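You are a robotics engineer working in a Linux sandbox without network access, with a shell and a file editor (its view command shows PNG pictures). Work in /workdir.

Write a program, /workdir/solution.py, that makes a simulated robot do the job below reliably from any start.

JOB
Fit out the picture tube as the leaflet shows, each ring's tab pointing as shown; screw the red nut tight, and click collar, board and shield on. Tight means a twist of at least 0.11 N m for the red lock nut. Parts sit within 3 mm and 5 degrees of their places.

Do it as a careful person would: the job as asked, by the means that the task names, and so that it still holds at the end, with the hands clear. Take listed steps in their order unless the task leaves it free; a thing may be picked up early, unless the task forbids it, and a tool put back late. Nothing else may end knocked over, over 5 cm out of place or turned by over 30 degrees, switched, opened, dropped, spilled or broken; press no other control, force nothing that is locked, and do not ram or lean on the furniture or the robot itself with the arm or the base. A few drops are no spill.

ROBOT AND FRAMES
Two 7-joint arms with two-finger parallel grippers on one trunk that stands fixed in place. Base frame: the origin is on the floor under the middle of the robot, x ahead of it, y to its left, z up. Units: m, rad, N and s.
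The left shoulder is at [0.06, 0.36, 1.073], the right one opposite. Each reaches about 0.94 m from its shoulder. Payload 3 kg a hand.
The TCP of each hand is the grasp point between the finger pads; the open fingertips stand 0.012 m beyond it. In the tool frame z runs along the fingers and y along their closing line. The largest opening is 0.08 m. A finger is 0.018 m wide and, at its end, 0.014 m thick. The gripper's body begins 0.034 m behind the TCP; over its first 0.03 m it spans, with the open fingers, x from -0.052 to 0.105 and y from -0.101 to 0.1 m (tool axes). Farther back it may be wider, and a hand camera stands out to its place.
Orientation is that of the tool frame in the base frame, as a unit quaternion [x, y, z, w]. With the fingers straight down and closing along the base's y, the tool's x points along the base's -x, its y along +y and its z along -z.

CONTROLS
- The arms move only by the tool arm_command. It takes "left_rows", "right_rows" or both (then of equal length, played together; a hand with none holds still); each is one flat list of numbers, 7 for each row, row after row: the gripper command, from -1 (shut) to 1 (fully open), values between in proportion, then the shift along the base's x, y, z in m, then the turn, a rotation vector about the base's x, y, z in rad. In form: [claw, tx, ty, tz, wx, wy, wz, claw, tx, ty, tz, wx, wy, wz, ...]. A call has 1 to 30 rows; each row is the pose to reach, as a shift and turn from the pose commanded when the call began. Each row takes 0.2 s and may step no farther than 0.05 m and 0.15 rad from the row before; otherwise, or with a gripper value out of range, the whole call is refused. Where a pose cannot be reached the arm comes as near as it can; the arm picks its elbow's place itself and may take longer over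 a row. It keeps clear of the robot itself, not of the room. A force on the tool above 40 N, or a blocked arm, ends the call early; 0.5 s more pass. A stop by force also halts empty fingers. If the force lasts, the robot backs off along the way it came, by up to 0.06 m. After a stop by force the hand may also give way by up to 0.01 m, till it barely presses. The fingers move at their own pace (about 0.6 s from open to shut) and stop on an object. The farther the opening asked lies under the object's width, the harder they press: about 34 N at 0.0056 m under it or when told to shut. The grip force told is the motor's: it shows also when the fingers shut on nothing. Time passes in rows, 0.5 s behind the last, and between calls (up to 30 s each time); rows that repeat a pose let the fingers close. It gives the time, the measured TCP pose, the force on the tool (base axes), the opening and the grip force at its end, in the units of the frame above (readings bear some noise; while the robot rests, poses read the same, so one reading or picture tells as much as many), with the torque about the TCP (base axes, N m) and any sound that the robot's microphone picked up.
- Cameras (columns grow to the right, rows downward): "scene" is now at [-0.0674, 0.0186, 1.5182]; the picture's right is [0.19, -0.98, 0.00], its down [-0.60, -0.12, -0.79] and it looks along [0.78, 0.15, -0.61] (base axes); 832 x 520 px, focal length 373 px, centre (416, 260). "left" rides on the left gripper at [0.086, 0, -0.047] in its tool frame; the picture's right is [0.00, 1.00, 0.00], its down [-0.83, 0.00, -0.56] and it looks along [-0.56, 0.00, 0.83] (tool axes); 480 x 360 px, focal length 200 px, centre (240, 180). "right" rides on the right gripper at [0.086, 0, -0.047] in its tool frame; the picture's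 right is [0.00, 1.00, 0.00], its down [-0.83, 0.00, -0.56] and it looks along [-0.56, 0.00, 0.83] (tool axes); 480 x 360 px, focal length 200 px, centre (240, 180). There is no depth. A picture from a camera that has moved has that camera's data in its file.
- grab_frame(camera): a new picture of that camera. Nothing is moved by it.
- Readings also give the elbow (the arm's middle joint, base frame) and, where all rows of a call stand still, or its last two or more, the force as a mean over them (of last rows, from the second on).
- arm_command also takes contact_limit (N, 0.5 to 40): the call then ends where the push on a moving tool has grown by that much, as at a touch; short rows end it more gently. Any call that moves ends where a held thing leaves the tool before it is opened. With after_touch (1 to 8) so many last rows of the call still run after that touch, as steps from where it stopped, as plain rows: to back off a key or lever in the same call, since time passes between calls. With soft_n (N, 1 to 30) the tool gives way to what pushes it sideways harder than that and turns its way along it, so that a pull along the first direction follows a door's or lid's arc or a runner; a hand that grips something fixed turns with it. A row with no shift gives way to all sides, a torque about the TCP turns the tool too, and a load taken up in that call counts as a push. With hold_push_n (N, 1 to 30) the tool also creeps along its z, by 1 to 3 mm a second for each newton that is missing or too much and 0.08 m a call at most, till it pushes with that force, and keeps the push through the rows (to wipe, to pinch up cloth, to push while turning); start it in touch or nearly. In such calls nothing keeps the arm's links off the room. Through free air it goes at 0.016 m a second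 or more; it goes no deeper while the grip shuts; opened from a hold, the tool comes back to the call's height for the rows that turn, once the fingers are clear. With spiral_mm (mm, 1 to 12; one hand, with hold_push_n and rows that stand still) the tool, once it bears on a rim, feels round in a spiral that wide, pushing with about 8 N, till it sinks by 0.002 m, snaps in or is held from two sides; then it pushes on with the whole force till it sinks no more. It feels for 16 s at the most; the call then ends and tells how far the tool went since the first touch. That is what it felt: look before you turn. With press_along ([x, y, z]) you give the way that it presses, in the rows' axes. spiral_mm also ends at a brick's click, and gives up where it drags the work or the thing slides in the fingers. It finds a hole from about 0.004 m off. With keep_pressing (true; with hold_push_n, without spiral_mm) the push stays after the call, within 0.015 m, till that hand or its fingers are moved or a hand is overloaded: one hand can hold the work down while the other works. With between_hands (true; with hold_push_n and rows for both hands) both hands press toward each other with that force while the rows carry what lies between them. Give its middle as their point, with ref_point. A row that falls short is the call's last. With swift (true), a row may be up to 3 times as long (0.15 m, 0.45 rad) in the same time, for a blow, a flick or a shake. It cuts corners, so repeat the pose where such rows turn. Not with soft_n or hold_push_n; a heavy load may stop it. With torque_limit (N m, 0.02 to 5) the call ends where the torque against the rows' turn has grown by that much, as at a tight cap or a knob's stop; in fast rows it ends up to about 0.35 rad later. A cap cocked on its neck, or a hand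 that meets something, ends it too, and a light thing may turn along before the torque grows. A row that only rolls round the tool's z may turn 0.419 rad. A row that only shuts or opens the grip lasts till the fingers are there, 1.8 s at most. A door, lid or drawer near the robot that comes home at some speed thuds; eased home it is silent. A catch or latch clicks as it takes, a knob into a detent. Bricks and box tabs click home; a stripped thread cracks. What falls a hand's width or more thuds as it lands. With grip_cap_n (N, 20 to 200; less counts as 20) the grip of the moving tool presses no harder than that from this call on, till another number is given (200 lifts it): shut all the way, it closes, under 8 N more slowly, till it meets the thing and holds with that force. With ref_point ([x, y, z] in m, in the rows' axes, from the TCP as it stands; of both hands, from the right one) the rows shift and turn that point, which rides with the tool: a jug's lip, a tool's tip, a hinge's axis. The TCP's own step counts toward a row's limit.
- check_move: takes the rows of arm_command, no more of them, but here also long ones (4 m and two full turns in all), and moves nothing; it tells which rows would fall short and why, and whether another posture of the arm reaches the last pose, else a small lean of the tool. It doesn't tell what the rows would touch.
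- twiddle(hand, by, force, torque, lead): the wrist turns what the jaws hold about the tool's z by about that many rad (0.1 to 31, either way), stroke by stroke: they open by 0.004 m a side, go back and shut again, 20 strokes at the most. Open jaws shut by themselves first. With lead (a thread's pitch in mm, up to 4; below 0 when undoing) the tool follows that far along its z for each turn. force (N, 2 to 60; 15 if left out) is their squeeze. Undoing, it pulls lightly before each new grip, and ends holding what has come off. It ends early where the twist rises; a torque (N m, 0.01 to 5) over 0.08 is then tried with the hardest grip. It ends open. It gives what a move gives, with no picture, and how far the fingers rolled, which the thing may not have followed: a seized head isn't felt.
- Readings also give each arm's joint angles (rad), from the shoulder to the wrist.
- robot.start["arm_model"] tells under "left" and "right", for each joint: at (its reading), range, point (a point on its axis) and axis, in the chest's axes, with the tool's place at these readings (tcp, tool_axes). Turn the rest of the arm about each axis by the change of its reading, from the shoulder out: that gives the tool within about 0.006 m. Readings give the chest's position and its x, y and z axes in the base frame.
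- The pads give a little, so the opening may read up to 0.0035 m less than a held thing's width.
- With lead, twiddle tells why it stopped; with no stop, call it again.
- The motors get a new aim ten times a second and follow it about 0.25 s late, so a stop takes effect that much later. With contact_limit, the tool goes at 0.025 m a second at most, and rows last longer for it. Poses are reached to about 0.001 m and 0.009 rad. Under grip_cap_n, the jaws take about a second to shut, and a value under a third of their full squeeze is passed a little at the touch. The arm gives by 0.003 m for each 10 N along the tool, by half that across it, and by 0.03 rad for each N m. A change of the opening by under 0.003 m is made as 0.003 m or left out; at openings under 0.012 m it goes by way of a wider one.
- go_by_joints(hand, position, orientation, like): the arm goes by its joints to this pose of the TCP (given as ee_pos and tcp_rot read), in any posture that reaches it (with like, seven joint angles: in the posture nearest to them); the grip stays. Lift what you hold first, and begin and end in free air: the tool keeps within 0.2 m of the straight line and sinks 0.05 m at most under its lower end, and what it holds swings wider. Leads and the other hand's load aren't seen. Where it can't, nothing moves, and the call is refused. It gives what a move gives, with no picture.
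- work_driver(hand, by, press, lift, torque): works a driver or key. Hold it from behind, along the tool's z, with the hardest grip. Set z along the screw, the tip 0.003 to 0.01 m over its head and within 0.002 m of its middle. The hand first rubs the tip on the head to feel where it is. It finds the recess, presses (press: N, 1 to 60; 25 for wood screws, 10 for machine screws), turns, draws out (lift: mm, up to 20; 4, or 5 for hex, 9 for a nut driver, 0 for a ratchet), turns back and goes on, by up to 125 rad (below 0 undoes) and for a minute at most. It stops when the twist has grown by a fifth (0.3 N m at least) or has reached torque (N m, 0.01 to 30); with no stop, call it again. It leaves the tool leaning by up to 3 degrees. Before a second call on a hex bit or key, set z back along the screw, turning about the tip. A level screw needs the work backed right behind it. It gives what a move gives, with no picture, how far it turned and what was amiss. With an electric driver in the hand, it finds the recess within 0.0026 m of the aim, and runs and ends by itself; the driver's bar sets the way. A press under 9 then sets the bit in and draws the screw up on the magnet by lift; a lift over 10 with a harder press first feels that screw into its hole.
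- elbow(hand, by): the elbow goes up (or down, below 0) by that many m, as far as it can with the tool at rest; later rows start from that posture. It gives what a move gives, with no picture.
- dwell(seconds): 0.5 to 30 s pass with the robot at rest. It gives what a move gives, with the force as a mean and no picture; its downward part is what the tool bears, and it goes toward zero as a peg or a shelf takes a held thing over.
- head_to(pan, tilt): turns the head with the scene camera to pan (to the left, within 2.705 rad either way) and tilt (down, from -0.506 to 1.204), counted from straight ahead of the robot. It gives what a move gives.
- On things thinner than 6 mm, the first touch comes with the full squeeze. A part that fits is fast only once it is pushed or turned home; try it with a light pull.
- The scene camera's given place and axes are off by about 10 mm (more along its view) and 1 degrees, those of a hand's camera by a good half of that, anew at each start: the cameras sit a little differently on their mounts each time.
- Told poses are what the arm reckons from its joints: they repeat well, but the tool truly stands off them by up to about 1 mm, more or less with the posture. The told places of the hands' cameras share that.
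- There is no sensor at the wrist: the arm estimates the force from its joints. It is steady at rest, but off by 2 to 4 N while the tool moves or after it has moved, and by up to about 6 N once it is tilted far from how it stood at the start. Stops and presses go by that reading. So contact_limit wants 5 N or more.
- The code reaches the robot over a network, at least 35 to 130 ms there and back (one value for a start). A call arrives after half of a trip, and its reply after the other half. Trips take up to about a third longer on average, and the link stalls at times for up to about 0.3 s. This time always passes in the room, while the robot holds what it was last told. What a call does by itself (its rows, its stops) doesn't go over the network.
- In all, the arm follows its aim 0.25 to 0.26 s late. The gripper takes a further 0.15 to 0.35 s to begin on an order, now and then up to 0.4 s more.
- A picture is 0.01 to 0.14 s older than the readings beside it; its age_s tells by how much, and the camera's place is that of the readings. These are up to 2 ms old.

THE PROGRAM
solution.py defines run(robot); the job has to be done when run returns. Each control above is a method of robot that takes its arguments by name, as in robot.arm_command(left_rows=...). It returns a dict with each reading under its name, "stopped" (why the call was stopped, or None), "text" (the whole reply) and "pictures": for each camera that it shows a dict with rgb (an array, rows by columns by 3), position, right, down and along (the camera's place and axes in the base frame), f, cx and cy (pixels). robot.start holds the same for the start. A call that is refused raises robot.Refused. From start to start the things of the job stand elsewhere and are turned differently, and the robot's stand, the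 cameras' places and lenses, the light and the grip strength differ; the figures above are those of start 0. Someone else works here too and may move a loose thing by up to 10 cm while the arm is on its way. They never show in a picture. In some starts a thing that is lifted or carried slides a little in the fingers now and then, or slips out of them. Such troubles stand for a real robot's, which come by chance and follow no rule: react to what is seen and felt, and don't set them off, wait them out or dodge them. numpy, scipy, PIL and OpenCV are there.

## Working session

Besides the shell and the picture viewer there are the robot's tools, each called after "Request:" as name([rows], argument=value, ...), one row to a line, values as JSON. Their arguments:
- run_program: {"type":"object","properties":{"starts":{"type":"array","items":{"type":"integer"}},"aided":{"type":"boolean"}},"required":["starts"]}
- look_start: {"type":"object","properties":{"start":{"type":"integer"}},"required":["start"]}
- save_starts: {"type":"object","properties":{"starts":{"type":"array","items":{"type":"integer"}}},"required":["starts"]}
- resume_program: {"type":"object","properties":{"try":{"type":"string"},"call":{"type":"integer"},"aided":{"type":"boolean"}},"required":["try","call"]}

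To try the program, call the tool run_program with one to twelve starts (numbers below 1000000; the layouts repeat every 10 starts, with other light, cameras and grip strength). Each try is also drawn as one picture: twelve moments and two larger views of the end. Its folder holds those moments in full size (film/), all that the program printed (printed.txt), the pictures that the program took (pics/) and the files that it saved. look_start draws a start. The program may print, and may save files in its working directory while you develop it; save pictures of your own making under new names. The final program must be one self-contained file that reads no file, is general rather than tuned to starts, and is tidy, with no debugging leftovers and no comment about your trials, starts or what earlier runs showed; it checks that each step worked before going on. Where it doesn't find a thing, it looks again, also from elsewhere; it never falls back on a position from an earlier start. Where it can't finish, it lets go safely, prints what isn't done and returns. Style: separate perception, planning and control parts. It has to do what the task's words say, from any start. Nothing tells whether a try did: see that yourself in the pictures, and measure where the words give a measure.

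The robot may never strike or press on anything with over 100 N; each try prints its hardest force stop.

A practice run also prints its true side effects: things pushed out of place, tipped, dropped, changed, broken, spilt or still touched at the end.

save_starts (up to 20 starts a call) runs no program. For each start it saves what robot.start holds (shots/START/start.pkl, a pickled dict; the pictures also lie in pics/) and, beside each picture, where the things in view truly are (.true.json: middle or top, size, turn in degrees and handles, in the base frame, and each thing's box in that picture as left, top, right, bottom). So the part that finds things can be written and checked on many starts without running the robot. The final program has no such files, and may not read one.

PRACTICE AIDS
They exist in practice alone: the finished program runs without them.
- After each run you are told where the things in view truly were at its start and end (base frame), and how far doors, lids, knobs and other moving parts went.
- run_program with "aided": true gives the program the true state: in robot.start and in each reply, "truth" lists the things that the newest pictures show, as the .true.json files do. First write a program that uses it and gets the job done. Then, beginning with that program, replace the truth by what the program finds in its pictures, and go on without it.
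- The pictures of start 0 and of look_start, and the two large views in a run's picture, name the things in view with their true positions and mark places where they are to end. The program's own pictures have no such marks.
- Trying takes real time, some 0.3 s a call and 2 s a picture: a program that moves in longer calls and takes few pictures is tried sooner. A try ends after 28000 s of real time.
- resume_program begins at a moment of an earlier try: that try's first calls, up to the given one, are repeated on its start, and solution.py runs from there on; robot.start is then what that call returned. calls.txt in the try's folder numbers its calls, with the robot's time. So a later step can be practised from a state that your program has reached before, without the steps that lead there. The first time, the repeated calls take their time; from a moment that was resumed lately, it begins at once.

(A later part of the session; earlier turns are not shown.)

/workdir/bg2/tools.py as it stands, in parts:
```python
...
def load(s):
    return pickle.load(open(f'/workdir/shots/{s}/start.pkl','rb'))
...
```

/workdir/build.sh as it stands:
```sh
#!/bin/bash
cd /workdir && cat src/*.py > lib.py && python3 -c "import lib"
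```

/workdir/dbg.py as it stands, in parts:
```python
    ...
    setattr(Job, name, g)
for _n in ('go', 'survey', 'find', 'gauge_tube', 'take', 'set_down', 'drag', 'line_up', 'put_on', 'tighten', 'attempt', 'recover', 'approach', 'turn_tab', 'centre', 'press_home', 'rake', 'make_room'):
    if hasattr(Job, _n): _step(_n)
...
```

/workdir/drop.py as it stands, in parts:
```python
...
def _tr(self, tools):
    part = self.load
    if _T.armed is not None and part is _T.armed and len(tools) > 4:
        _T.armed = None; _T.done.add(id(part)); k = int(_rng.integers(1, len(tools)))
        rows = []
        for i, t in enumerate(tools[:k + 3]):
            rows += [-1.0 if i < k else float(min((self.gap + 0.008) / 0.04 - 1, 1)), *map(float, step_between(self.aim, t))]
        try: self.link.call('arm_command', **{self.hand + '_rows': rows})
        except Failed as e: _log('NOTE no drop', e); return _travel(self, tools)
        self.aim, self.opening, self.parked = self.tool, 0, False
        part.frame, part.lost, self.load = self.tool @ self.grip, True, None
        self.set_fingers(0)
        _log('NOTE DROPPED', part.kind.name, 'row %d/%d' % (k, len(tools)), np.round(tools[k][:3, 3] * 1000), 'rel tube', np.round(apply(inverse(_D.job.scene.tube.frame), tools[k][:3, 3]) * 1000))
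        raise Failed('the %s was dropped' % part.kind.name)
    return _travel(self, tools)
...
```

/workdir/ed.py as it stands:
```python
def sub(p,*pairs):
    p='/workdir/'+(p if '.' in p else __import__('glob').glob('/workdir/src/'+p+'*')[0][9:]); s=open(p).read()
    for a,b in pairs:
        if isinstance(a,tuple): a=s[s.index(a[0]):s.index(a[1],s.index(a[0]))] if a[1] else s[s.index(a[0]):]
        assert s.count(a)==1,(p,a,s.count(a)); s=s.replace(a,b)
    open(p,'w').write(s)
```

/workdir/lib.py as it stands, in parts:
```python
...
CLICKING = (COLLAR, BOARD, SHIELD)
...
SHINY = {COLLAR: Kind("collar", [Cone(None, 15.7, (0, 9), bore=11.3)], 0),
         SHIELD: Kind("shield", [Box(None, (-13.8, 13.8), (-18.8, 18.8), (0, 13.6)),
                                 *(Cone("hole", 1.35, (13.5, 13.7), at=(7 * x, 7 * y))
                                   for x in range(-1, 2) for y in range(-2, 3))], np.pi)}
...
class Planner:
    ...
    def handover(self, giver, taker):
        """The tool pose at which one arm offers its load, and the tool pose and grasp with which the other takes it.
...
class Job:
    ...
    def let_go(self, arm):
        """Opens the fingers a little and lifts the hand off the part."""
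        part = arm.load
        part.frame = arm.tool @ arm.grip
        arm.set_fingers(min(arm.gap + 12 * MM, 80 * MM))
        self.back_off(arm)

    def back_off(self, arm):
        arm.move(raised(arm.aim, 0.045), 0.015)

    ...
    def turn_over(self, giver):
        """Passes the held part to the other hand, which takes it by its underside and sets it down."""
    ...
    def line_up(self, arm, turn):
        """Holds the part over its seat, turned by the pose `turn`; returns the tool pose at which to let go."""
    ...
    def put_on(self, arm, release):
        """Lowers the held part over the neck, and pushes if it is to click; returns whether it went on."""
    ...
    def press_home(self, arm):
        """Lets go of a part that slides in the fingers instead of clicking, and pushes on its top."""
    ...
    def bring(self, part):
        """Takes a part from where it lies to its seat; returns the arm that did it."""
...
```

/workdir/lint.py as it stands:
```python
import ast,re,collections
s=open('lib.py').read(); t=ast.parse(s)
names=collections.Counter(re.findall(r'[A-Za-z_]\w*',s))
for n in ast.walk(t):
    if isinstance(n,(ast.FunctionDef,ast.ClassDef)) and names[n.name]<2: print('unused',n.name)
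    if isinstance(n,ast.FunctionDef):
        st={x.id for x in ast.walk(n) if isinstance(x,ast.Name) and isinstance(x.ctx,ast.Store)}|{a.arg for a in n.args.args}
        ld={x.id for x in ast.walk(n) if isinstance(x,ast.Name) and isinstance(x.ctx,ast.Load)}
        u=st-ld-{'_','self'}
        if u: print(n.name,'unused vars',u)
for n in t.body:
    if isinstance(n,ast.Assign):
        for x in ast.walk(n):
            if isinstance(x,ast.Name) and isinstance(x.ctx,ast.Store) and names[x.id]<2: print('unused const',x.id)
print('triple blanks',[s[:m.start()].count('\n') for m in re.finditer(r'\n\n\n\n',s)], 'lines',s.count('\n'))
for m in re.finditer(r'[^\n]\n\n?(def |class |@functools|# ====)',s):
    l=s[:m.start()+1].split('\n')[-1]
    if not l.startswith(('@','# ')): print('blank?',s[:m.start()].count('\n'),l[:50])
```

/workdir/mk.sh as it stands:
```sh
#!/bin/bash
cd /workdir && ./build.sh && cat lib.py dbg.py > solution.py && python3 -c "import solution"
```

```bash
cd /workdir; sed -n 200,220p runs/037_start6/log.txt | cut -c1-220; sed -n 390,395p runs/037_start6/calls.txt | cut -c1-150
python3 - <<'E'
import re
s=open('/workdir/dbg.py').read()
s=s.replace("'rake', 'make_room')","'rake', 'make_room', 'turn_over')")
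open('/workdir/dbg.py','w').write(s)
E
python3 mkres.py 37 6 held_pose100 '
c=parts[9]; c.frame=upright(np.array([654.1,27.6,860.5])*MM,0); c.lost=False
job.arms[0].parked=True
plan=job.approach(c, job.planner.next_move)
job.take(c, plan)
job.turn_over(plan.arm)
do(9)
print("clicked", job.link.fast)
'; ls runs/037_start6 | head -50 | tr '\n' ' '
```

```text
 743 c378  FIND collar
 756 c385   find_things v97 tube [651, 150, 860]; collar [654, 27, 861]; board [857, 480, 866]; shield [569, -141, 865]; ring board [672, -137, 859]; yoke rest [860, 335, 859]; board rest [848, 448, 859] | 0.63/0.92 0.66
 756 c385  APPROACH collar
 769 c392   confirm v99 collar [654.1, 27.6, 860.5] y0 t0 ERR [ 0.1 -0.4  1. ] yaw 0 tilt 180 | 0.63/0.76 0.62/0.68 0.62/0.84 0.67/0.77
 769 c392  TAKE collar right yaw 90 lean -10 cost 2.0 goal [0.651, 0.15, 1.04]
 776 c395     r arm_com {'contact_limit': 6} [654.0, 25.8, 873.9] F [0.3, -1.7, -0.4] gap 0.0452 J3 0.187 ['stopped in row 11 (right hand): TOUCH']
 781 c400   held_pose v100 collar [654.0, 28.0, 907.7] y0 t0 ERR [1.  0.  0.2] yaw 0 tilt 180 d[ 0.4  0.  -0.1  0.  -0.4 -0. ] | 0.50/0.77 0.50/0.76
 781 c400  LINE_UP
 785 c402   held_pose v101 collar [652.2, 150.6, 1085.6] y-34 t0 ERR [ 0.2 -0.3  0.1] yaw 0 tilt 179 d[-0.1 -0.   0.   0.1  0.  -0. ] | 0.50/0.79 0.50/0.79
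 785 c402   track_tube v101 [651.1, 149.7, 860.0] y-175 t0 ERR [ 0.3 -0.4 -0. ] yaw 0 tilt 0 | 0.68/0.74
 788 c405  PUT_ON
 792 c406     r arm_com {'contact_limit': 6} [651.0, 148.8, 1055.9] F [0.8, -0.2, -0.1] gap 0.0302 J3 0.136 ['stopped in row 16 (right hand): TOUCH']
 794 c407     r arm_com {'hold_push_n': 29} [650.9, 148.8, 1055.7] F [-3.5, -4.4, 29.0] gap 0.0302 J3 0.136 []
 796 c408  PRESS_HOME
 801 c412     r arm_com {'contact_limit': 6} [654.7, 154.6, 1063.1] F [-0.1, -1.4, 0.1] gap 0.0242 J3 0.14 ['stopped in row 4 (right hand): TOUCH']
 804 c413     r arm_com {'hold_push_n': 30} [654.7, 154.5, 1062.6] F [-2.9, -3.8, 30.8] gap 0.0242 J3 0.14 []
 806 c415  FAILED the collar does not click
 806 c415 RECOVER
 809 c416    r arm_com {'contact_limit': 15} [654.8, 154.4, 1142.1] F [0.8, -0.9, -2.4] gap 0.0242 J3 0.143 []
 809 c416 ATTEMPT collar
 809 c416  FIND collar
390 766.7 s grab_frame
391 769.2 s arm_command
392 769.3 s grab_frame
393 771.8 s arm_command
394 772.7 s arm_command
395 775.7 s arm_command
calls.txt confirm029.pkl confirm033.pkl confirm042.pkl confirm047.pkl confirm052.pkl confirm057.pkl confirm062.pkl confirm067.pkl confirm072.pkl confirm077.pkl confirm083.pkl confirm088.pkl confirm094.pkl confirm099.pkl confirm132.pkl confirm142.pkl confirm170.pkl confirm174.pkl confirm176.pkl confirm202.pkl confirm206.pkl confirm210.pkl confirm214.pkl confirm242.pkl confirm247.pkl confirm251.pkl confirm255.pkl confirm260.pkl confirm264.pkl film film.png find_things016.pkl find_things024.pkl find_things055.pkl find_things086.pkl find_things097.pkl find_things106.pkl find_things114.pkl find_things122.pkl find_things130.pkl find_things140.pkl find_things144.pkl find_things152.pkl find_things160.pkl find_things168.pkl find_things172.pkl find_things184.pkl find_things192.pkl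 find_things200.pkl 
```

Request:
resume_program(try="037_start6", call=392, aided=true)

```text
start 6: the program ran to its end; ended at 891 s after 66 calls; force stops 0; side effects: none; picture: runs/044_start6/film.png
truly, at the start (base frame, m): picture tube middle [0.652, 0.15, 0.968], turned -85.0 degrees; blue degaussing coil middle [0.667, 0.397, 0.865], turned -177.0 degrees; deflection yoke middle [0.65, 0.467, 0.905], turned -4.0 degrees; purple magnet ring middle [0.648, -0.038, 0.878], turned -88.0 degrees; white spacer middle [0.723, -0.035, 0.878], turned -88.0 degrees; green magnet ring middle [0.65, -0.104, 0.878], turned -88.0 degrees; white spacer middle [0.725, -0.102, 0.878], turned -88.0 degrees; yellow magnet ring middle [0.652, -0.171, 0.878], turned -88.0 degrees; white spacer middle [0.728, -0.168, 0.878], turned -88.0 degrees; red lock nut middle [0.73, -0.235, 0.88], turned 2.0 degrees; steel neck collar middle [0.662, -0.237, 0.88], turned 2.0 degrees; brown neck board middle [0.856, 0.479, 0.879], turned -51.0 degrees; tin shield middle [0.568, -0.141, 0.872], turned 14.0 degrees; ring board middle [0.671, -0.137, 0.869], turned -88.0 degrees; leaflet middle [0.89, -0.053, 0.993], turned -89.0 degrees; yoke rest middle [0.86, 0.335, 0.87], turned -90.0 degrees
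truly, at the end (base frame, m): picture tube middle [0.652, 0.15, 0.968], turned -85.0 degrees; blue degaussing coil middle [0.651, 0.15, 0.887], turned -84.0 degrees; deflection yoke middle [0.651, 0.149, 0.999], turned -84.0 degrees; purple magnet ring middle [0.651, 0.157, 1.006], turned -174.0 degrees; white spacer middle [0.651, 0.15, 1.027], turned -80.0 degrees; green magnet ring middle [0.644, 0.149, 1.015], turned -83.0 degrees; yellow magnet ring middle [0.653, 0.142, 1.023], turned 5.0 degrees; red lock nut middle [0.651, 0.149, 1.034], turned -41.0 degrees; steel neck collar middle [0.652, 0.15, 1.045], turned -9.0 degrees; brown neck board middle [0.856, 0.479, 0.879], turned -51.0 degrees; tin shield middle [0.568, -0.141, 0.872], turned 14.0 degrees
truly, parts that move: small spray bottle trigger turns from 0 (shut) to 20 (open) degrees: -0 at the start, -0 to -0 on the way, -0 at the end; right door of the cupboard turns from 0 (shut) to 110 (open) degrees: 0 at the start, 0 to 0 on the way, 0 at the end
clicked True
```

```bash
cd /workdir; cut -c1-220 runs/044_start6/log.txt
```

```text
   0 c0   APPROACH collar
 775 c4    confirm v2 collar [654.3, 28.0, 859.9] y0 t0 ERR [ 0.3 -0.   0.4] yaw 0 tilt 180 | 0.62/0.69 0.60/0.66 0.60/0.69 0.60/0.67
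 775 c4   TAKE collar right yaw 90 lean -10 cost 1.6 goal [0.651, 0.15, 1.04]
 783 c9      r arm_com {'contact_limit': 6} [654.2, 25.3, 873.9] F [1.0, 0.2, -0.5] gap 0.0452 J3 0.169 ['stopped in row 11 (right hand): TOUCH']
 788 c14   held_pose v3 collar [654.6, 28.8, 906.4] y0 t2 ERR [ 0.6  0.9 -0.1] yaw 0 tilt 180 d[ 0.3  0.   0.3  0.1  1.7 -0. ] | 0.50/0.87 0.50/0.84
 788 c14  TURN_OVER
 815 c24     l arm_com {'contact_limit': 8} [681.0, -140.1, 1060.3] F [-0.4, 1.9, 0.8] gap 0.0452 J3 -0.197 []
 821 c27   SET_DOWN
 842 c33    held_pose v4 collar [549.6, -20.3, 890.6] y0 t1 ERR [-0.4 -0.3  0.1] yaw 0 tilt 2 d[ 0.1  0.1 -0.  -0.8  0.1 -0. ] | 0.50/0.82 0.50/0.81
 845 c35      l arm_com {'contact_limit': 6} [550.3, -20.4, 874.1] F [-0.7, -0.7, 1.1] gap 0.0307 J3 -0.949 ['stopped in row 8 (left hand): TOUCH']
 848 c38  ATTEMPT collar
 848 c38   APPROACH collar
 855 c43    confirm v6 collar [550.8, -20.3, 860.6] y0 t0 ERR [-0.2 -0.3  1.1] yaw 0 tilt 0 | 0.89/0.93 0.92/0.93 0.89/0.93 0.92/0.93
 855 c43   TAKE collar left yaw 0 lean 0 cost 0.5 goal [0.651, 0.15, 1.04]
 862 c48      l arm_com {'contact_limit': 6} [550.7, -20.7, 875.4] F [-1.8, 0.1, 1.1] gap 0.0455 J3 -0.07 []
 866 c52    held_pose v7 collar [550.5, -20.1, 907.3] y0 t0 ERR [-0.5 -0.1  0.8] yaw 0 tilt 0 d[ 0.3 -0.   0.3  0.1 -0.4  0. ] | 0.50/0.89 0.50/0.89
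 866 c52   LINE_UP
 871 c54    held_pose v8 collar [651.2, 150.2, 1086.3] y6 t0 ERR [ 0.1  0.2 -0.2] yaw 0 tilt 0 d[-0.  -0.   0.1 -0.   0.1 -0. ] | 0.50/0.84 0.50/0.84
 871 c54    track_tube v8 [651.1, 149.8, 860.0] y-175 t0 ERR [ 0.3 -0.2 -0. ] yaw 0 tilt 0 | 0.61/0.74
 874 c57   PUT_ON
 876 c58      l arm_com {'contact_limit': 6} [652.7, 149.5, 1077.3] F [-1.2, 0.0, -0.2] gap 0.0302 J3 -0.175 ['stopped in row 9 (left hand): TOUCH']
 878 c59      l arm_com {'contact_limit': 6} [652.6, 149.6, 1076.9] F [-1.0, 0.1, -0.7] gap 0.0302 J3 -0.173 ['stopped in row 3 (left hand): TOUCH']
 881 c60      l arm_com {'hold_push_n': 15, 'spiral_mm': 4} [652.0, 149.9, 1057.0] F [-1.2, -0.4, 2.8] gap 0.0302 J3 -0.169 ['the left tool went since the first touch: [-0.0007, 0.0001, -0.0199]', 'stopped in row 10 (lef
 884 c61      l arm_com {'hold_push_n': 29} [651.6, 150.0, 1055.5] F [-10.8, 3.2, 28.8] gap 0.0302 J3 -0.168 ['heard: snap']
```

View /workdir/runs/044_start6/film.png

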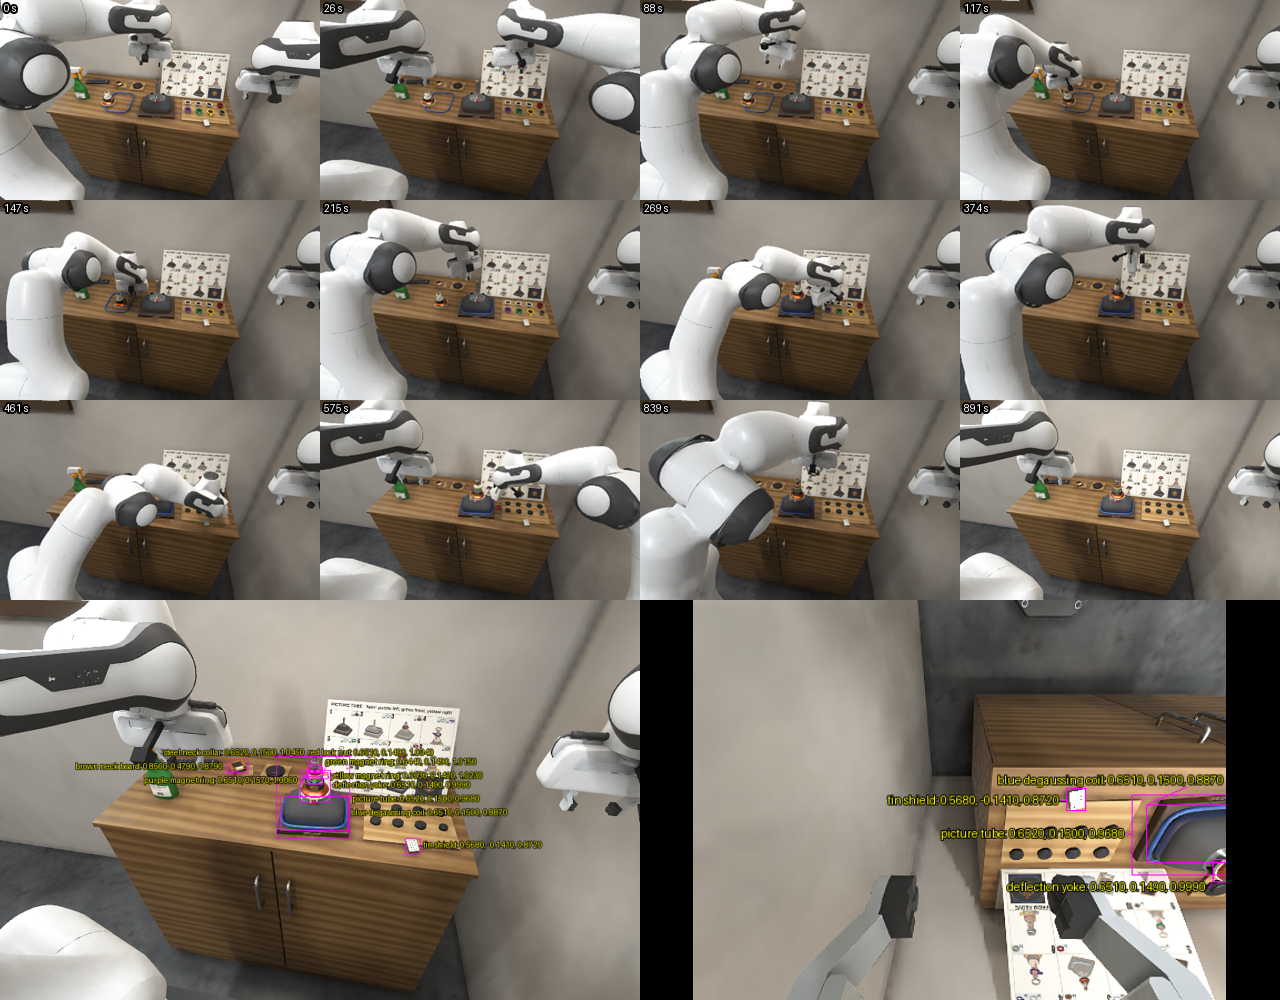

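```bash
cd /workdir; grep -l PRESS_HOME runs/03[3-6]*/log.txt | wc -l; ls -d runs/03[3-6]* | wc -l; grep -A4 PRESS_HOME runs/03[3-6]*/log.txt | cut -c1-200 | head -30; cat src/42_tracking.py; cat src/00_head.py
```

```text
7
36
runs/034_start71/log.txt: 921 c357  PRESS_HOME
runs/034_start71/log.txt- 928 c361     l arm_com {'contact_limit': 6} [736.0, 194.4, 1106.7] F [-0.1, 1.9, 0.0] gap 0.0 J3 -0.084 ['stopped in row 6 (left hand): TOUCH']
runs/034_start71/log.txt- 931 c362     l arm_com {'hold_push_n': 30} [736.2, 194.1, 1105.2] F [-2.4, 3.6, 29.5] gap 0.0 J3 -0.079 ['heard: snap']
--
runs/034_start72/log.txt: 995 c403  PRESS_HOME
runs/034_start72/log.txt-1004 c409     l arm_com {'contact_limit': 6} [734.8, 154.6, 1106.9] F [0.6, -0.2, 3.0] gap 0.0 J3 0.25 ['stopped in row 6 (left hand): TOUCH']
runs/034_start72/log.txt-1006 c410     l arm_com {'hold_push_n': 30} [734.6, 154.2, 1105.3] F [-2.1, 2.1, 31.2] gap 0.0 J3 0.25 ['heard: snap']
--
runs/034_start78/log.txt:1128 c436  PRESS_HOME
runs/034_start78/log.txt-1137 c442     r arm_com {'contact_limit': 6} [676.8, 150.8, 1065.6] F [-1.9, -0.9, 0.9] gap 0.0245 J3 -0.058 ['stopped in row 6 (right hand): TOUCH']
runs/034_start78/log.txt-1139 c443     r arm_com {'hold_push_n': 30} [676.8, 150.6, 1063.9] F [-4.0, -2.7, 30.8] gap 0.0245 J3 -0.054 ['heard: snap']
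runs/034_start78/log.txt-1142 c445 ATTEMPT board
runs/034_start78/log.txt-1142 c445  APPROACH board
--
runs/034_start79/log.txt:1224 c495  PRESS_HOME
runs/034_start79/log.txt-1233 c501     l arm_com {'contact_limit': 6} [728.9, 164.3, 1109.7] F [-0.5, 0.5, 0.7] gap 0.0 J3 0.216 ['stopped in row 6 (left hand): TOUCH']
runs/034_start79/log.txt-1234 c502     l arm_com {'contact_limit': 6} [729.0, 164.2, 1109.7] F [1.4, 1.1, 0.5] gap 0.0 J3 0.218 ['stopped in row 3 (left hand): TOUCH']
runs/034_start79/log.txt-1237 c503     l arm_com {'hold_push_n': 30} [728.8, 164.1, 1109.3] F [-2.5, 3.0, 29.0] gap 0.0 J3 0.22 []
runs/034_start79/log.txt-1240 c505  FAILED the shield does not click
--
runs/035_start85/log.txt: 765 c404  PRESS_HOME
runs/035_start85/log.txt- 771 c408     l arm_com {'contact_limit': 6} [723.7, 192.3, 1107.1] F [0.4, -1.3, 0.1] gap 0.0 J3 0.086 ['stopped in row 5 (left hand): TOUCH']
runs/035_start85/log.txt- 774 c409     l arm_com {'hold_push_n': 30} [723.7, 192.5, 1105.7] F [-3.8, 0.8, 29.3] gap 0.0 J3 0.086 ['heard: snap']
--
runs/036_start82/log.txt: 760 c405  PRESS_HOME
runs/036_start82/log.txt- 768 c411     l arm_com {'contact_limit': 6} [737.0, 154.9, 1106.6] F [-0.1, 0.1, 1.3] gap 0.0 J3 0.054 ['stopped in row 6 (left hand): TOUCH']
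runs/036_start82/log.txt- 770 c412     l arm_com {'hold_push_n': 30} [737.2, 154.6, 1105.0] F [-4.2, 0.8, 30.8] gap 0.0 J3 0.056 ['heard: snap']
--
runs/036_start94/log.txt: 760 c398  PRESS_HOME
runs/036_start94/log.txt- 766 c403     l arm_com {'contact_limit': 6} [664.9, 165.9, 1106.9] F [-0.8, -0.2, 1.9] gap 0.0 J3 0.155 ['stopped in row 6 (left hand): TOUCH']
SEARCH_ORDER = [kind.name for kind in (TUBE, COIL, YOKE, BOARD, *RINGS, NUT, SPACER, COLLAR, *STANDS, SHIELD)]


def find_things(scene, things, views, area):
    """Searches an area for some lost things, the plainest first."""
    for name in SEARCH_ORDER:
        wanted = [thing for thing in things if thing.lost and thing.kind.name == name]
        if wanted:
            kind, known = wanted[0].kind, [thing for thing in scene.things if not thing.lost]
            taken = [thing for thing in known
                     if COIL not in (kind, thing.kind) and (kind in STANDS) == (thing.kind in STANDS)]
            for thing, fit in zip(wanted, search(kind, views, area, known, taken, len(wanted))):
                thing.frame, thing.views, thing.lost = fit.frame, list(fit.views), False


def review(scene, views, area):
    """Checks that the things in an area show at their places, and searches it for those that do not."""
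    for thing in scene.others():
        if area.inset(thing.frame[:3, 3]) > 0:
            near = best_views(views, thing.frame[:3, 3], 2)
            doubt = [MM, MM, MM, 0.2 * DEG, 0.2 * DEG, 0.5 * DEG]
            if near and not Fit(thing.kind, near, thing.frame, doubt, others=scene.others(thing), search=False).good:
                thing.lost = True
    if views:
        find_things(scene, scene.things, views, area)


def confirm(scene, part, views):
    """Measures a loose part anew in close views; it counts as lost if it is not where it was."""
    kind = SHINY.get(part.kind, part.kind) if np.isfinite(scene.height_on_neck(part)) else part.kind
    options = dict(others=scene.others(part), turned=kind in (YOKE, *RINGS))
    fit = measure(kind, views, part.frame, 4 * MM, **options)
    moved = norm(fit.frame[:3, 3] - part.frame[:3, 3])
    part.lost = not fit.good or moved > (25 if fit.merit > PLAIN else 12) * MM
    if not part.lost:
        part.views = views + part.views[:3] * bool(moved < 5 * MM)
        whole = measure(kind, part.views, fit.frame, 1.5 * MM, **options)
        part.frame = (whole if whole.support > 0.8 * fit.support else fit).frame


def level_axes(tool, point):
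    """A pose at `point` with y along the hand's closing line and x level."""
    across = unit(np.cross(tool[:3, 1], UP))
    frame = pose(point)
    frame[:3, :3] = np.c_[across, tool[:3, 1], np.cross(across, tool[:3, 1])]
    return frame


def held_pose(scene, part, grip, view):
    """The pose of a held part in the tool frame, or None if it does not show there."""
    pivot = level_axes(view.tool, apply(view.tool, 7 * MM * UP))
    spin = 1 if part.kind.period else 0.01
    doubts = {"firm": [1 * MM, 0.3 * MM, 0.5 * MM, 0.7 * DEG, 2 * DEG, 2 * DEG * spin],
              "slid": [4 * MM, 0.5 * MM, 4 * MM, 1.5 * DEG, 12 * DEG, 5 * DEG * spin]}
    if part.kind is COIL:
        doubts["firm"][3:], doubts["slid"][3:] = np.array([(6, 2, 3), (12, 8, 6)]) * DEG
    kind = SHINY.get(part.kind, part.kind)
    firm, slid = (Fit(kind, [view], view.tool @ grip, doubt, pivot, scene.others(part)) for doubt in doubts.values())
    fit = slid if slid.support > 0.6 and slid.merit - 0.02 * slid.surprise ** 2 > firm.merit + 0.12 else firm
    return inverse(view.tool) @ fit.frame if fit.good else None


def track_tube(scene, views, slack, hidden_by=()):
    """Measures the tube anew where it stands; it counts as lost if it is not there."""
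    doubt = [slack, slack, slack if slack > 2 * MM else 0.05 * MM, 0.02 * DEG, 0.02 * DEG, 5 * slack]
    others = [*scene.others(scene.tube), *hidden_by]
    fit = Fit(scene.tube.kind, views, scene.tube.frame, doubt, others=others, search=slack > 2 * MM)
    scene.tube.lost = fit.merit < 0.75
    if not scene.tube.lost:
        scene.tube.frame = fit.frame


def fitted_pose(scene, part, goal, views):
    """Where a part that was brought to the tube has ended up, or None if it is not on the tube."""
    kind, others = part.kind, scene.others(part)

    def fit(guess, side, rise, tilt, turn, favour=0.0):
        doubt = [side, side, rise, tilt, tilt, turn if kind.period else 0.1 * DEG]
        found = Fit(kind, views, guess, doubt, others=others)
        found.good &= kind is COIL or found.frame[2, 3] > goal[2, 3] - 4 * MM
        return found.merit + found.good + favour, found
    play = 3 * MM if kind in (COIL, SHIELD) else 0.8 * MM
    lean = min(10 * DEG, 8 * MM / kind.radius) if kind in (COIL, BOARD, SHIELD) else 1 * DEG
    fits = [fit(goal, play / 2, 1.5 * MM, 0.7 * DEG, 5 * DEG, 0.1)]
    fits += [fit(raised(goal, height), play, 5 * MM, lean, 15 * DEG) for height in (8 * MM, 20 * MM, 34 * MM)]
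    if kind in THIN:  # it may hang askew on the sleeve's top
        fits.append(fit(raised(goal, THREAD_START - part.seat[2, 3]), 2 * MM, 2 * MM, 15 * DEG, 15 * DEG, -0.1))
    if kind in RINGS:  # its tab may point anywhere
        turned = turned_to_mark(kind, max(fits, key=lambda pair: pair[0])[1].frame, views, others)
        fits.append(fit(turned, play / 2, 1.5 * MM, 0.7 * DEG, 5 * DEG))
    best = max(fits, key=lambda pair: pair[0])[1]
    return best.frame if best.good else None


def misfit(part, frame, goal):
    """How far a part is from its place; 1 is about as much as is allowed."""
    step = step_between(goal, frame)
    aside = norm(step[:2]) if part.kind is COIL else 0  # the neck centres all the others
    turn = abs(wrap(step[5], part.kind.period)) if part.kind.period else 0
    return max(aside / (2.7 * MM), abs(step[2]) / (4.5 * MM), norm(step[3:5]) / (6 * DEG), turn / (4.7 * DEG))


"""Fit out the picture tube: coil, yoke, rings and spacers, nut, collar, board, shield.

The file has five parts: geometry (poses, solids, the parts' shapes), perception (what
the hand cameras show), planning (reach, clearance, grasps), control (arm commands)
and the job itself.  Lengths are in metres, angles in radians, poses are 4x4 matrices.
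"""
import contextlib
import functools
import itertools

import cv2
import numpy as np
from scipy import ndimage, sparse
from scipy.spatial.transform import Rotation

MM = 0.001
DEG = np.pi / 180
UP = np.array([0.0, 0.0, 1.0])
HANDS = ("left", "right")


class Failed(Exception):
    """A step did not work; the message says why."""


class Missing(Failed):
    """A thing does not show anywhere."""


TROUBLES = (Failed, ValueError, ArithmeticError)  # the last two arise where a picture gives nothing to reckon with
```

```bash
cd /workdir; cat src/34_search.py
```

```text
PLAIN = 1.15  # the merit of a fit that leaves no doubt


class Area:
    """A level rectangle: the pose of its middle and half its sizes along x and y."""

    def __init__(self, frame, half):
        self.frame, self.half = frame, np.asarray(half, float)

    @property
    def level(self):
        return self.frame[2, 3]

    def inset(self, points):
        """How far inside the rectangle's edges points lie, as seen from above."""
        return (self.half - np.abs(apply(inverse(self.frame), points)[..., :2])).min(-1)

    def around(self, point, reach):
        return Area(placed_at(self.frame, np.r_[point[:2], self.level]), (reach, reach))


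class TopView:
    """Views merged into pictures of an area from straight above, at any height over it."""

    def __init__(self, views, area, cell):
        self.views, self.cell, self.layers = views, cell, {}
        self.corner = area.frame @ pose((*-area.half, 0))
        self.size = tuple(np.ceil(2 * area.half / cell).astype(int) + 1)

    def place(self, column, row):
        return apply(self.corner, self.cell * np.stack([column, row, 0 * row], -1))

    def warp(self, view, image, height):
        """A view's image as it falls on the level at `height`."""
        grid = self.corner @ [[self.cell, 0, 0], [0, self.cell, 0], [0, 0, height], [0, 0, 1]]
        lens = np.array([[view.focal, 0, view.centre[0]], [0, view.focal, view.centre[1]], [0, 0, 1]])
        matrix = lens @ (inverse(view.camera) @ grid)[:3]
        depth = matrix[2, 0] * np.arange(self.size[0]) + matrix[2, 1] * np.arange(self.size[1])[:, None] + matrix[2, 2]
        warped = cv2.warpPerspective(image, matrix, self.size, flags=cv2.INTER_LINEAR | cv2.WARP_INVERSE_MAP)
        return warped * (depth > 0.03)

    def layer(self, colour, height):
        """The match with a colour at that height; nearer and steeper views count for more."""
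        step = round(height / (4 * MM))
        if (colour, step) not in self.layers:
            total, weights = 0, 1e-9
            for view in self.views:
                weight = view.steepness ** 6 / np.float32(view.eye[2] - self.corner[2, 3]) ** 4
                total = total + self.warp(view, view.colour(colour) * weight, step * 4 * MM)
                weights = weights + self.warp(view, weight, step * 4 * MM)
            self.layers[colour, step] = np.float32(total / weights)
        return self.layers[colour, step]

    def candidates(self, kind, lifts):
        """Yields upright poses for a part at one of the `lifts` with their scores, best first."""
        margin = int(np.ceil((1.06 * kind.radius + 5 * MM) / self.cell)) + 1
        ticks = np.arange(-margin, margin + 0.1, 0.5) * self.cell
        rays = unit(np.dstack([*np.meshgrid(ticks, ticks), np.full((len(ticks),) * 2, -20.0)]))
        samples = colour_samples(kind, np.eye(4), 20 * UP, rays, ticks[1] - ticks[0])
        yaws = spread(0, kind.period, min(15 * DEG, 2.5 * self.cell / kind.radius))
        best, choice = np.full(self.size[::-1], -9.0, np.float32), np.zeros(self.size[::-1], int)
        options = list(itertools.product(lifts, yaws))
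        for number, (lift, yaw) in enumerate(options):
            score = np.zeros_like(best)
            for colour, (points, weights) in samples.items():
                points = apply(upright(UP * lift, yaw), points)
                cells = np.round(points[:, :2] / self.cell).astype(int).clip(-margin, margin) + margin
                bands = np.round((points[:, 2] - lift) / (4 * self.cell))
                for band in np.unique(bands):
                    kernel, mine = np.zeros((2 * margin + 1,) * 2, np.float32), bands == band
                    np.add.at(kernel, (cells[mine, 1], cells[mine, 0]), weights[mine])
                    score += cv2.filter2D(self.layer(colour, points[mine, 2].mean()), -1, kernel)
            choice[score > best] = number
            best = np.maximum(best, score)
        while best.max() > 0.1:
            row, column = np.unravel_index(best.argmax(), best.shape)
            lift, yaw = options[choice[row, column]]
            yield self.corner @ upright((column * self.cell, row * self.cell, lift), yaw), best[row, column]
            cv2.circle(best, (int(column), int(row)), int(0.8 * kind.radius / self.cell), -9.0, -1)


def amid_wood(views, points):
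    """Which points have wood round them in the views that show them."""
    wood, seen = 0, 0
    for view in views:
        pixels, mask = view.project(points)[0], np.float32(view.steepness > 0.3)
        wood = wood + sample(cv2.blur(view.colour("table") * mask, (41, 41)), pixels)
        seen = seen + sample(cv2.blur(mask, (41, 41)), pixels)
    return wood > 0.2 * seen


def brink(values):
    """The level near the top of many values at which they thin out most sharply."""
    levels = np.quantile(values, 0.995) + np.arange(-140, 11) * MM
    offsets = (levels[:, None] - values[values > levels[0] - 0.03]) / (5 * MM)
    return levels[(offsets * np.exp(-offsets ** 2 / 2)).sum(1).argmax()]


def find_table(views, points):
    """The table top: the wooden rectangle on the level where most feature points lie, or None."""
    heights = np.sort(points[amid_wood(views, points), 2])
    if len(heights) < 8:
        return None
    counts = np.searchsorted(heights, heights + 0.025) - np.arange(len(heights))
    level = heights[counts.argmax() + counts.max() // 5]
    top = TopView(views, Area(pose((0.7, 0, level)), (0.7, 1.1)), 5 * MM)
    wood = ndimage.binary_opening(top.layer("table", 0) > 0.6, np.ones((3, 3)))
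    labels, count = ndimage.label(ndimage.binary_dilation(wood, iterations=6))
    if not count:
        return None
    wood &= labels == np.bincount(labels[labels > 0]).argmax()
    cells, rim = (top.place(*np.nonzero(mask)[::-1]) for mask in (wood, wood & ~ndimage.binary_erosion(wood)))

    def straightness(frame):
        offsets = (rim @ frame[:3, :2] + 3) / top.cell
        return sum((ndimage.gaussian_filter1d(np.bincount(np.int32(row * 4)) * 1.0, 4) ** 2).sum() for row in offsets.T)
    yaw = yaw_of(max((upright(UP * level, yaw) for yaw in np.arange(0, 90, 0.5) * DEG), key=straightness))
    boxes = []
    for frame in (upright(UP * level, yaw), upright(UP * level, yaw - np.pi / 2)):
        low, high = np.transpose([(-brink(-offsets), brink(offsets)) for offsets in (cells @ frame[:3, :2]).T])
        boxes.append(Area(frame @ pose((*(low + high) / 2, 0)), (high - low) / 2))
    table = min(boxes, key=lambda box: box.half[0])
    return Area(shifted(table.frame, grain_height(views, table) * UP), table.half)


def grain_height(views, area):
    """The height over an area at which the wood's grain agrees best between the views."""
    top, heights = TopView(views, area, 2.5 * MM), np.arange(-14, 8.1, 2) * MM
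    grains = []
    for view in views:
        grey = np.log(view.smooth.sum(2) + 0.05)
        wood = cv2.erode(np.float32(view.colour("table") > 0.5) * view.steepness, np.ones((9, 9)))
        grains.append(np.clip(grey - cv2.GaussianBlur(grey, (0, 0), 3), -0.04, 0.04) * wood)
    agreement = []
    for height in heights:
        layers = np.array([top.warp(view, grain, height) for view, grain in zip(views, grains)])
        together, apart = (cv2.resize(sums, (5, 11), interpolation=cv2.INTER_AREA).ravel()
                           for sums in (layers.sum(0) ** 2, (layers ** 2).sum(0)))
        agreement.append(together / (apart + 1e-5))
    agreement = np.array(agreement).T
    best = agreement[:, 1:-1].argmax(1)
    before, peak, after = (agreement[np.arange(len(best)), best + k] for k in range(3))
    sharpness = 2 * peak - before - after
    levels = heights[best + 1] + (after - before) / np.maximum(sharpness, 1e-6) * MM
    clear = (peak > np.maximum(before, after)) & (sharpness >= np.median(sharpness))
    return np.quantile(levels[clear], 0.3) if clear.any() else 0.0


def best_views(views, point, count):
    """The views that show a point from nearest by."""
    def distance(view):
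        pixel, depth = view.project(point)
        shown = depth > 0.03 and np.abs(pixel - view.centre).max() < 400 and sample(view.steepness, pixel) > 0
        return norm(point - view.eye) if shown else np.inf
    return [view for view in sorted(views, key=distance)[:count] if np.isfinite(distance(view))]


def turned_to_mark(kind, frame, views, others):
    """A ring's or the yoke's pose, turned so that its front lies where its tab or terminal shows.

    If no view shows that mark, the front is put on the side that is seen least.
    """
    bearings = np.arange(72) * 5 * DEG
    outward = heading(bearings)
    if kind is YOKE:
        colour, points, normals = "tan", 26.5 * MM * outward + 28 * MM * UP, outward
    else:
        colour, points, normals = kind.shape[0].colour, 30 * MM * outward + kind.height * UP, UP
    points, normals = apply(frame, points), normals @ frame[:3, :3].T
    shown, weights = np.full(72, 0.3), np.ones(72)
    for view in views:
        pixels, depth = view.project(points)
        rays = unit(points - view.eye)
        weight = (np.maximum(-(rays * normals).sum(1) - 0.15, 0) / depth) ** 2 * (sample(view.steepness, pixels) > 0)
        weight *= cast(others, view.eye, rays)[0] > norm(points - view.eye)
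        shown, weights = shown + weight * sample(view.colour(colour), pixels), weights + weight
    evidence = ndimage.gaussian_filter1d(shown / weights, 3 if kind is YOKE else 1.5, mode="wrap")
    return frame @ upright((0, 0, 0), bearings[evidence.argmax()])


def measure(kind, views, guess, slack, others=(), turned=False):
    """Fits a loose thing that lies within about `slack` of a guess, level or leaning.

    `turned` says that the guess may be turned quite wrongly.
    """
    turn, lean = np.clip(2 * slack / kind.radius, 2 * DEG, 15 * DEG), min(10 * DEG, 6 * MM / kind.radius)
    fits = []
    for yaw in (0.0, *kind.mistakes) if turned else (0.0,):
        start = guess @ upright((0, 0, 0), yaw)
        fits.append(Fit(kind, views, upright(start[:3, 3], yaw_of(start)),
                        [slack, slack, min(slack, 4 * MM), 0.2 * DEG, 0.2 * DEG, turn], others=others))
        if kind.name != TUBE.name and kind not in STANDS:
            fits.append(Fit(kind, views, start, [slack, slack, slack, lean, lean, turn], others=others))
            fits[-1].merit -= 0.06
    fit = max(fits, key=lambda fit: fit.merit)
    if turned and kind in (YOKE, *RINGS):
        guess = turned_to_mark(kind, fit.frame, views, others)
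        lean = 3 * DEG if tilt_of(guess) > 1 * DEG else 0.2 * DEG
        fit = Fit(kind, views, guess, [2 * MM] * 3 + [lean, lean, min(turn, 5 * DEG)], others=others, search=False)
    return fit


def steeply_leaning(fit, level):
    """A poor fit of a small part, or else a plain one in which the part leans steeply on something."""
    start = upright(np.r_[fit.frame[:2, 3], level + 0.014], yaw_of(fit.frame))
    fits = [measure(fit.kind, fit.views, nudged(start, np.r_[0, 0, 0, 42 * DEG * heading(bearing * DEG)]), 5 * MM,
                    fit.others, turned=True) for bearing in range(0, 360, 45)]
    return max([fit, *(other for other in fits if other.merit > PLAIN)], key=lambda fit: fit.merit)


def search(kind, views, area, others=(), taken=(), count=1):
    """The `count` best fits of a kind of part in an area, away from the `taken` bodies."""
    cell = max(2 * MM, round(kind.radius / 20, 3))
    small = kind.height < 10 * MM and kind is not COIL
    lifts = (4 * MM, 16 * MM) if small else (0.0,)
    fits, scores = [], []
    for frame, score in TopView(views, area, cell).candidates(kind, lifts):
        if any((body.distance(apply(frame, kind.skin)) < -2 * MM).mean() > 0.4 * small or
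               norm(body.frame[:3, 3] - frame[:3, 3]) < 15 * MM for body in taken):
            continue
        enough = len(scores) >= count and (score < 0.6 * scores[count - 1] or len(scores) >= count + 3)
        if enough and (kind not in STANDS or len(scores) > 15 or any(fit.good for fit in fits)):
            break
        scores.append(score)
        near = best_views(views, frame[:3, 3], 4)
        if near:
            fits.append(measure(kind, near, frame, max(4 * MM, cell), others, turned=True))
    if small and sum(fit.merit > PLAIN for fit in fits) < count:
        fits[:3] = [fit if fit.merit > PLAIN else steeply_leaning(fit, area.level) for fit in fits[:3]]
    return sorted((fit for fit in fits if fit.good), key=lambda fit: -fit.merit)[:count]


def silhouettes(view, bodies):
    """1 where a view shows one of the bodies, or nearly."""
    mask = np.zeros_like(view.steepness)
    for body in bodies:
        for solid in body.kind.shape:
            pixels, depth = view.project(apply(body.frame, solid.edges(UP, 8 * MM)[0]))
            if depth.min() > 0.03:
                hull = cv2.convexHull(np.int32(pixels))
                cv2.fillConvexPoly(mask, hull, 1)
                cv2.polylines(mask, [hull], True, 1, 5)
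    return mask


def find_leaflet(views, points, table, bodies):
    """The leaflet as a sloping slab through the feature points over the table, or None."""
    points = points[(points[:, 2] > table.level + 0.02) & (table.inset(points) > 0)]
    if len(points) < 15:
        return None
    triples = points[np.random.default_rng(0).integers(len(points), size=(600, 3))]
    normals = unit(np.cross(triples[:, 1] - triples[:, 0], triples[:, 2] - triples[:, 0]))
    on = np.abs(np.einsum("tpi,ti->tp", points - triples[:, :1], normals)) < 4 * MM
    on &= (np.abs(np.abs(normals[:, 2]) - 0.55) < 0.35)[:, None]
    points = points[on[on.sum(1).argmax()]]
    if len(points) < 15:
        return None
    normal = np.linalg.svd(points - points.mean(0), full_matrices=False)[2][2]
    normal, along = normal * np.sign(normal[2]), unit(np.cross(UP, normal * np.sign(normal[2])))
    frame = np.eye(4)
    frame[:3] = np.c_[along, np.cross(normal, along), normal, points.mean(0)]
    frame = frame @ pose((0, (table.level - frame[2, 3]) / frame[2, 1], 0))
    sideways = np.arange(-100, 101) * 4 * MM
    grid = apply(frame, np.dstack(np.meshgrid(sideways, np.arange(0.01, 0.12, 0.01), 0)))
    paper, weights = 0, 0.1
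    for view in views:
        pixels = view.project(grid)[0]
        weight = sample(view.steepness * (1 - silhouettes(view, bodies)), pixels)
        paper, weights = paper + (weight * (1 - sample(view.colour("wood"), pixels))).sum(0), weights + weight.sum(0)
    runs = ndimage.label((paper / weights > 0.6) & (table.inset(grid[0]) > 0))[0]
    if not runs.any():
        return None
    ends = sideways[runs == np.bincount(runs[runs > 0]).argmax()][[0, -1]] / MM
    return Body(Kind("leaflet", [Box(None, ends, (0, 320), (-200, 2))]), frame)


class Clutter:
    """Whatever else stands on the table, as a grid of distances to it.

    Space counts as free where two views look through it at bare wood or at a known body.
    Tall things are taken to overhang at the top.
    """

    CELL = 8 * MM

    def __init__(self, views, table, bodies):
        top = TopView(views, table, self.CELL)
        levels, free = np.arange(0, 0.28, self.CELL), 0
        for view in views:
            wood = cv2.morphologyEx(cv2.medianBlur(view.colour("wood"), 3), cv2.MORPH_OPEN, np.ones((5, 5)))
            clear = np.maximum(wood > 0.5, silhouettes(view, bodies)) * view.open
            free += np.array([top.warp(view, clear, level) > 0.7 for level in levels])
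        heights = self.CELL * (np.cumsum(free >= 2, 0) == 0).sum(0)
        heights *= table.inset(top.place(*np.meshgrid(*map(np.arange, top.size)))) > 0.025
        heights *= ndimage.binary_opening(heights > 0, np.ones((2, 2)))
        tall = ndimage.binary_opening(heights > 0.14, np.ones((2, 2)))
        overhang = (ndimage.distance_transform_edt(~tall) * self.CELL < 0.045) & tall.any()
        solid = (levels[:, None, None] < heights) | (overhang & (levels > 0.14)[:, None, None])
        solid[0, -1, -1] = True
        self.corner, self.grid = top.corner, (ndimage.distance_transform_edt(~solid) - 1) * self.CELL

    def distance(self, points):
        cells = apply(inverse(self.corner), points)[:, ::-1] / self.CELL
        inside = np.clip(cells, 0, np.subtract(self.grid.shape, 1))
        near, beyond = ndimage.map_coordinates(self.grid, inside.T, order=1), norm(cells - inside) * self.CELL
        return np.where(beyond > 0, np.hypot(np.maximum(near, 0), beyond), near)
```

```bash
cd /workdir; cat > /tmp/e1.py <<'E'
from ed import sub
sub('70', ('''        for _ in range(3):
            if self.put_on(plan.arm, self.line_up(plan.arm, turn)):
                if part.kind in CLICKING and not self.link.fast:
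                    self.press_home(plan.arm)
                else:
                    self.let_go(plan.arm)
                return plan.arm
            self.back_off(plan.arm)
''','''        for _ in range(3):
            down = self.put_on(plan.arm, self.line_up(plan.arm, turn))
            if part.kind in SHINY and part.turnovers and not self.link.fast:
                self.back_off(plan.arm)
                self.turn_over(plan.arm)
                return self.bring(part)
            if down:
                if part.kind in CLICKING and not self.link.fast:
                    self.press_home(plan.arm)
                else:
                    self.let_go(plan.arm)
                return plan.arm
            self.back_off(plan.arm)
'''),
('''        """Takes a part from where it lies to its seat; returns the arm that did it."""
''','''        """Takes a part from where it lies to its seat; returns the arm that did it.

        A collar or shield that has fallen and then does not click may be upside down.
        """
'''),
('''        offer, catch, grasp = self.planner.handover(giver, taker)
''','''        part.turnovers -= 1
        offer, catch, grasp = self.planner.handover(giver, taker)
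'''))
sub('60', ('''            self.load.frame, self.load.lost = self.tool @ self.grip, True
''','''            self.load.frame, self.load.lost, self.load.turnovers = self.tool @ self.grip, True, 2
'''))
sub('40', ('''    """A thing of the job.  `views` holds the views taken of it where it now lies."""
''','''    """A thing of the job.

    `views` holds the views taken of it where it now lies, `misses` the grasps that have failed on it,
    and `turnovers` how often it is still worth turning over after a fall.
    """
'''),
('''        self.misses, self.searches, self.inspections = [], 0, 0
''','''        self.misses, self.searches, self.inspections, self.turnovers = [], 0, 0, 0
'''))
E
python3 - < /tmp/e1.py; sed -i 's/part.frame, part.lost, self.load = self.tool @ self.grip, True, None/part.frame, part.lost, part.turnovers, self.load = self.tool @ self.grip, True, 2, None/' drop.py; ./build.sh; python3 lint.py; ls runs/036_start89 | tr '\n' ' ' | cut -c1-1500; grep -n "ATTEMPT shield" -A6 runs/036_start89/log.txt | cut -c1-200
```

```text
edges unused vars {'eye'}
triple blanks [] lines 2850
calls.txt confirm021.pkl confirm030.pkl confirm034.pkl confirm039.pkl confirm044.pkl confirm049.pkl confirm054.pkl confirm059.pkl confirm064.pkl confirm070.pkl confirm076.pkl confirm080.pkl confirm084.pkl confirm088.pkl confirm090.pkl confirm094.pkl confirm098.pkl film film.png find_things016.pkl find_things086.pkl find_things092.pkl fitted_pose024.pkl fitted_pose025.pkl fitted_pose026.pkl fitted_pose027.pkl fitted_pose028.pkl fitted_pose037.pkl fitted_pose042.pkl fitted_pose047.pkl fitted_pose052.pkl fitted_pose057.pkl fitted_pose062.pkl fitted_pose067.pkl fitted_pose068.pkl fitted_pose074.pkl held_pose022.pkl held_pose023.pkl held_pose031.pkl held_pose032.pkl held_pose035.pkl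 held_pose036.pkl held_pose040.pkl held_pose041.pkl held_pose045.pkl held_pose046.pkl held_pose050.pkl held_pose051.pkl held_pose055.pkl held_pose056.pkl held_pose060.pkl held_pose061.pkl held_pose065.pkl held_pose066.pkl held_pose071.pkl held_pose072.pkl held_pose077.pkl held_pose078.pkl held_pose081.pkl held_pose082.pkl held_pose095.pkl held_pose096.pkl held_pose099.pkl held_pose100.pkl log.txt pics printed.txt room.pkl solution.py start.pkl track_tube019.pkl track_tube023.pkl track_tube024.pkl track_tube025.pkl track_tube026.pkl track_tube027.pkl track_tube028.pkl track_tube036.pkl track_tube037.pkl track_tube041.pkl track_tube042.pkl track_tube046.pkl track_tube047.pkl track_tube051.pkl track_tube052.pkl track_tube056.pkl track_tube057.pkl track_tube061.pkl track_tube062.pkl track_tube066.pkl track_
183: 645 c335 ATTEMPT shield
184- 645 c335  APPROACH shield
185- 653 c340   confirm v84 shield [579.7, 53.6, 859.8] y63 t0 | 0.76/0.89 0.73/0.84 0.78/0.92 0.72/0.91
186- 653 c340  TAKE shield left yaw 180 lean 0 cost 1.2 goal [0.729, 0.166, 1.08]
187- 661 c345     l arm_com {'contact_limit': 6} [580.2, 53.1, 875.6] F [-1.1, -0.2, 1.1] gap 0.0518 J3 0.129 []
188- 664 c347   FAILED the fingers did not close on the shield
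189- 664 c347 RECOVER
--
191: 666 c348 ATTEMPT shield
192- 666 c348  FIND shield
193- 672 c352   find_things v86 tube [723, 166, 860]; shield [605, 95, 859]; ring board [688, -126, 859]; yoke rest [909, 335, 859]; board rest [909, 455, 860] | 0.65/0.55 0.67/0.58 0.75/0.96 0.77/0.9
194- 672 c352  APPROACH shield
195- 678 c356   confirm v88 shield [602.9, 94.6, 859.9] y-123 t0 | 0.87/0.84 0.88/0.85 0.85/0.89 0.86/0.88
196- 699 c363   confirm v90 shield [602.5, 94.4, 860.1] y-123 t0 | 0.87/0.89 0.87/0.91 0.83/0.87 0.85/0.88
197- 699 c363  DRAG shield right shift [-23.4  26.    0. ] turn 0
```

```bash
cd /workdir; python3 mkres.py 37 6 held_pose100 '
c=parts[9]; c.frame=upright(np.array([654.1,27.6,860.5])*MM,0); c.lost=False; c.turnovers=2
job.arms[0].parked=True
do(9)
print("clicked", job.link.fast)
do(10)
s=parts[11]
plan=job.approach(s, job.planner.next_move)
job.take(s, plan)
job.turn_over(plan.arm)
s.turnovers=2; s.lost=True; s.views=[]
do(11)
print("clicked", job.link.fast)
'
```

```text
(no output)
```

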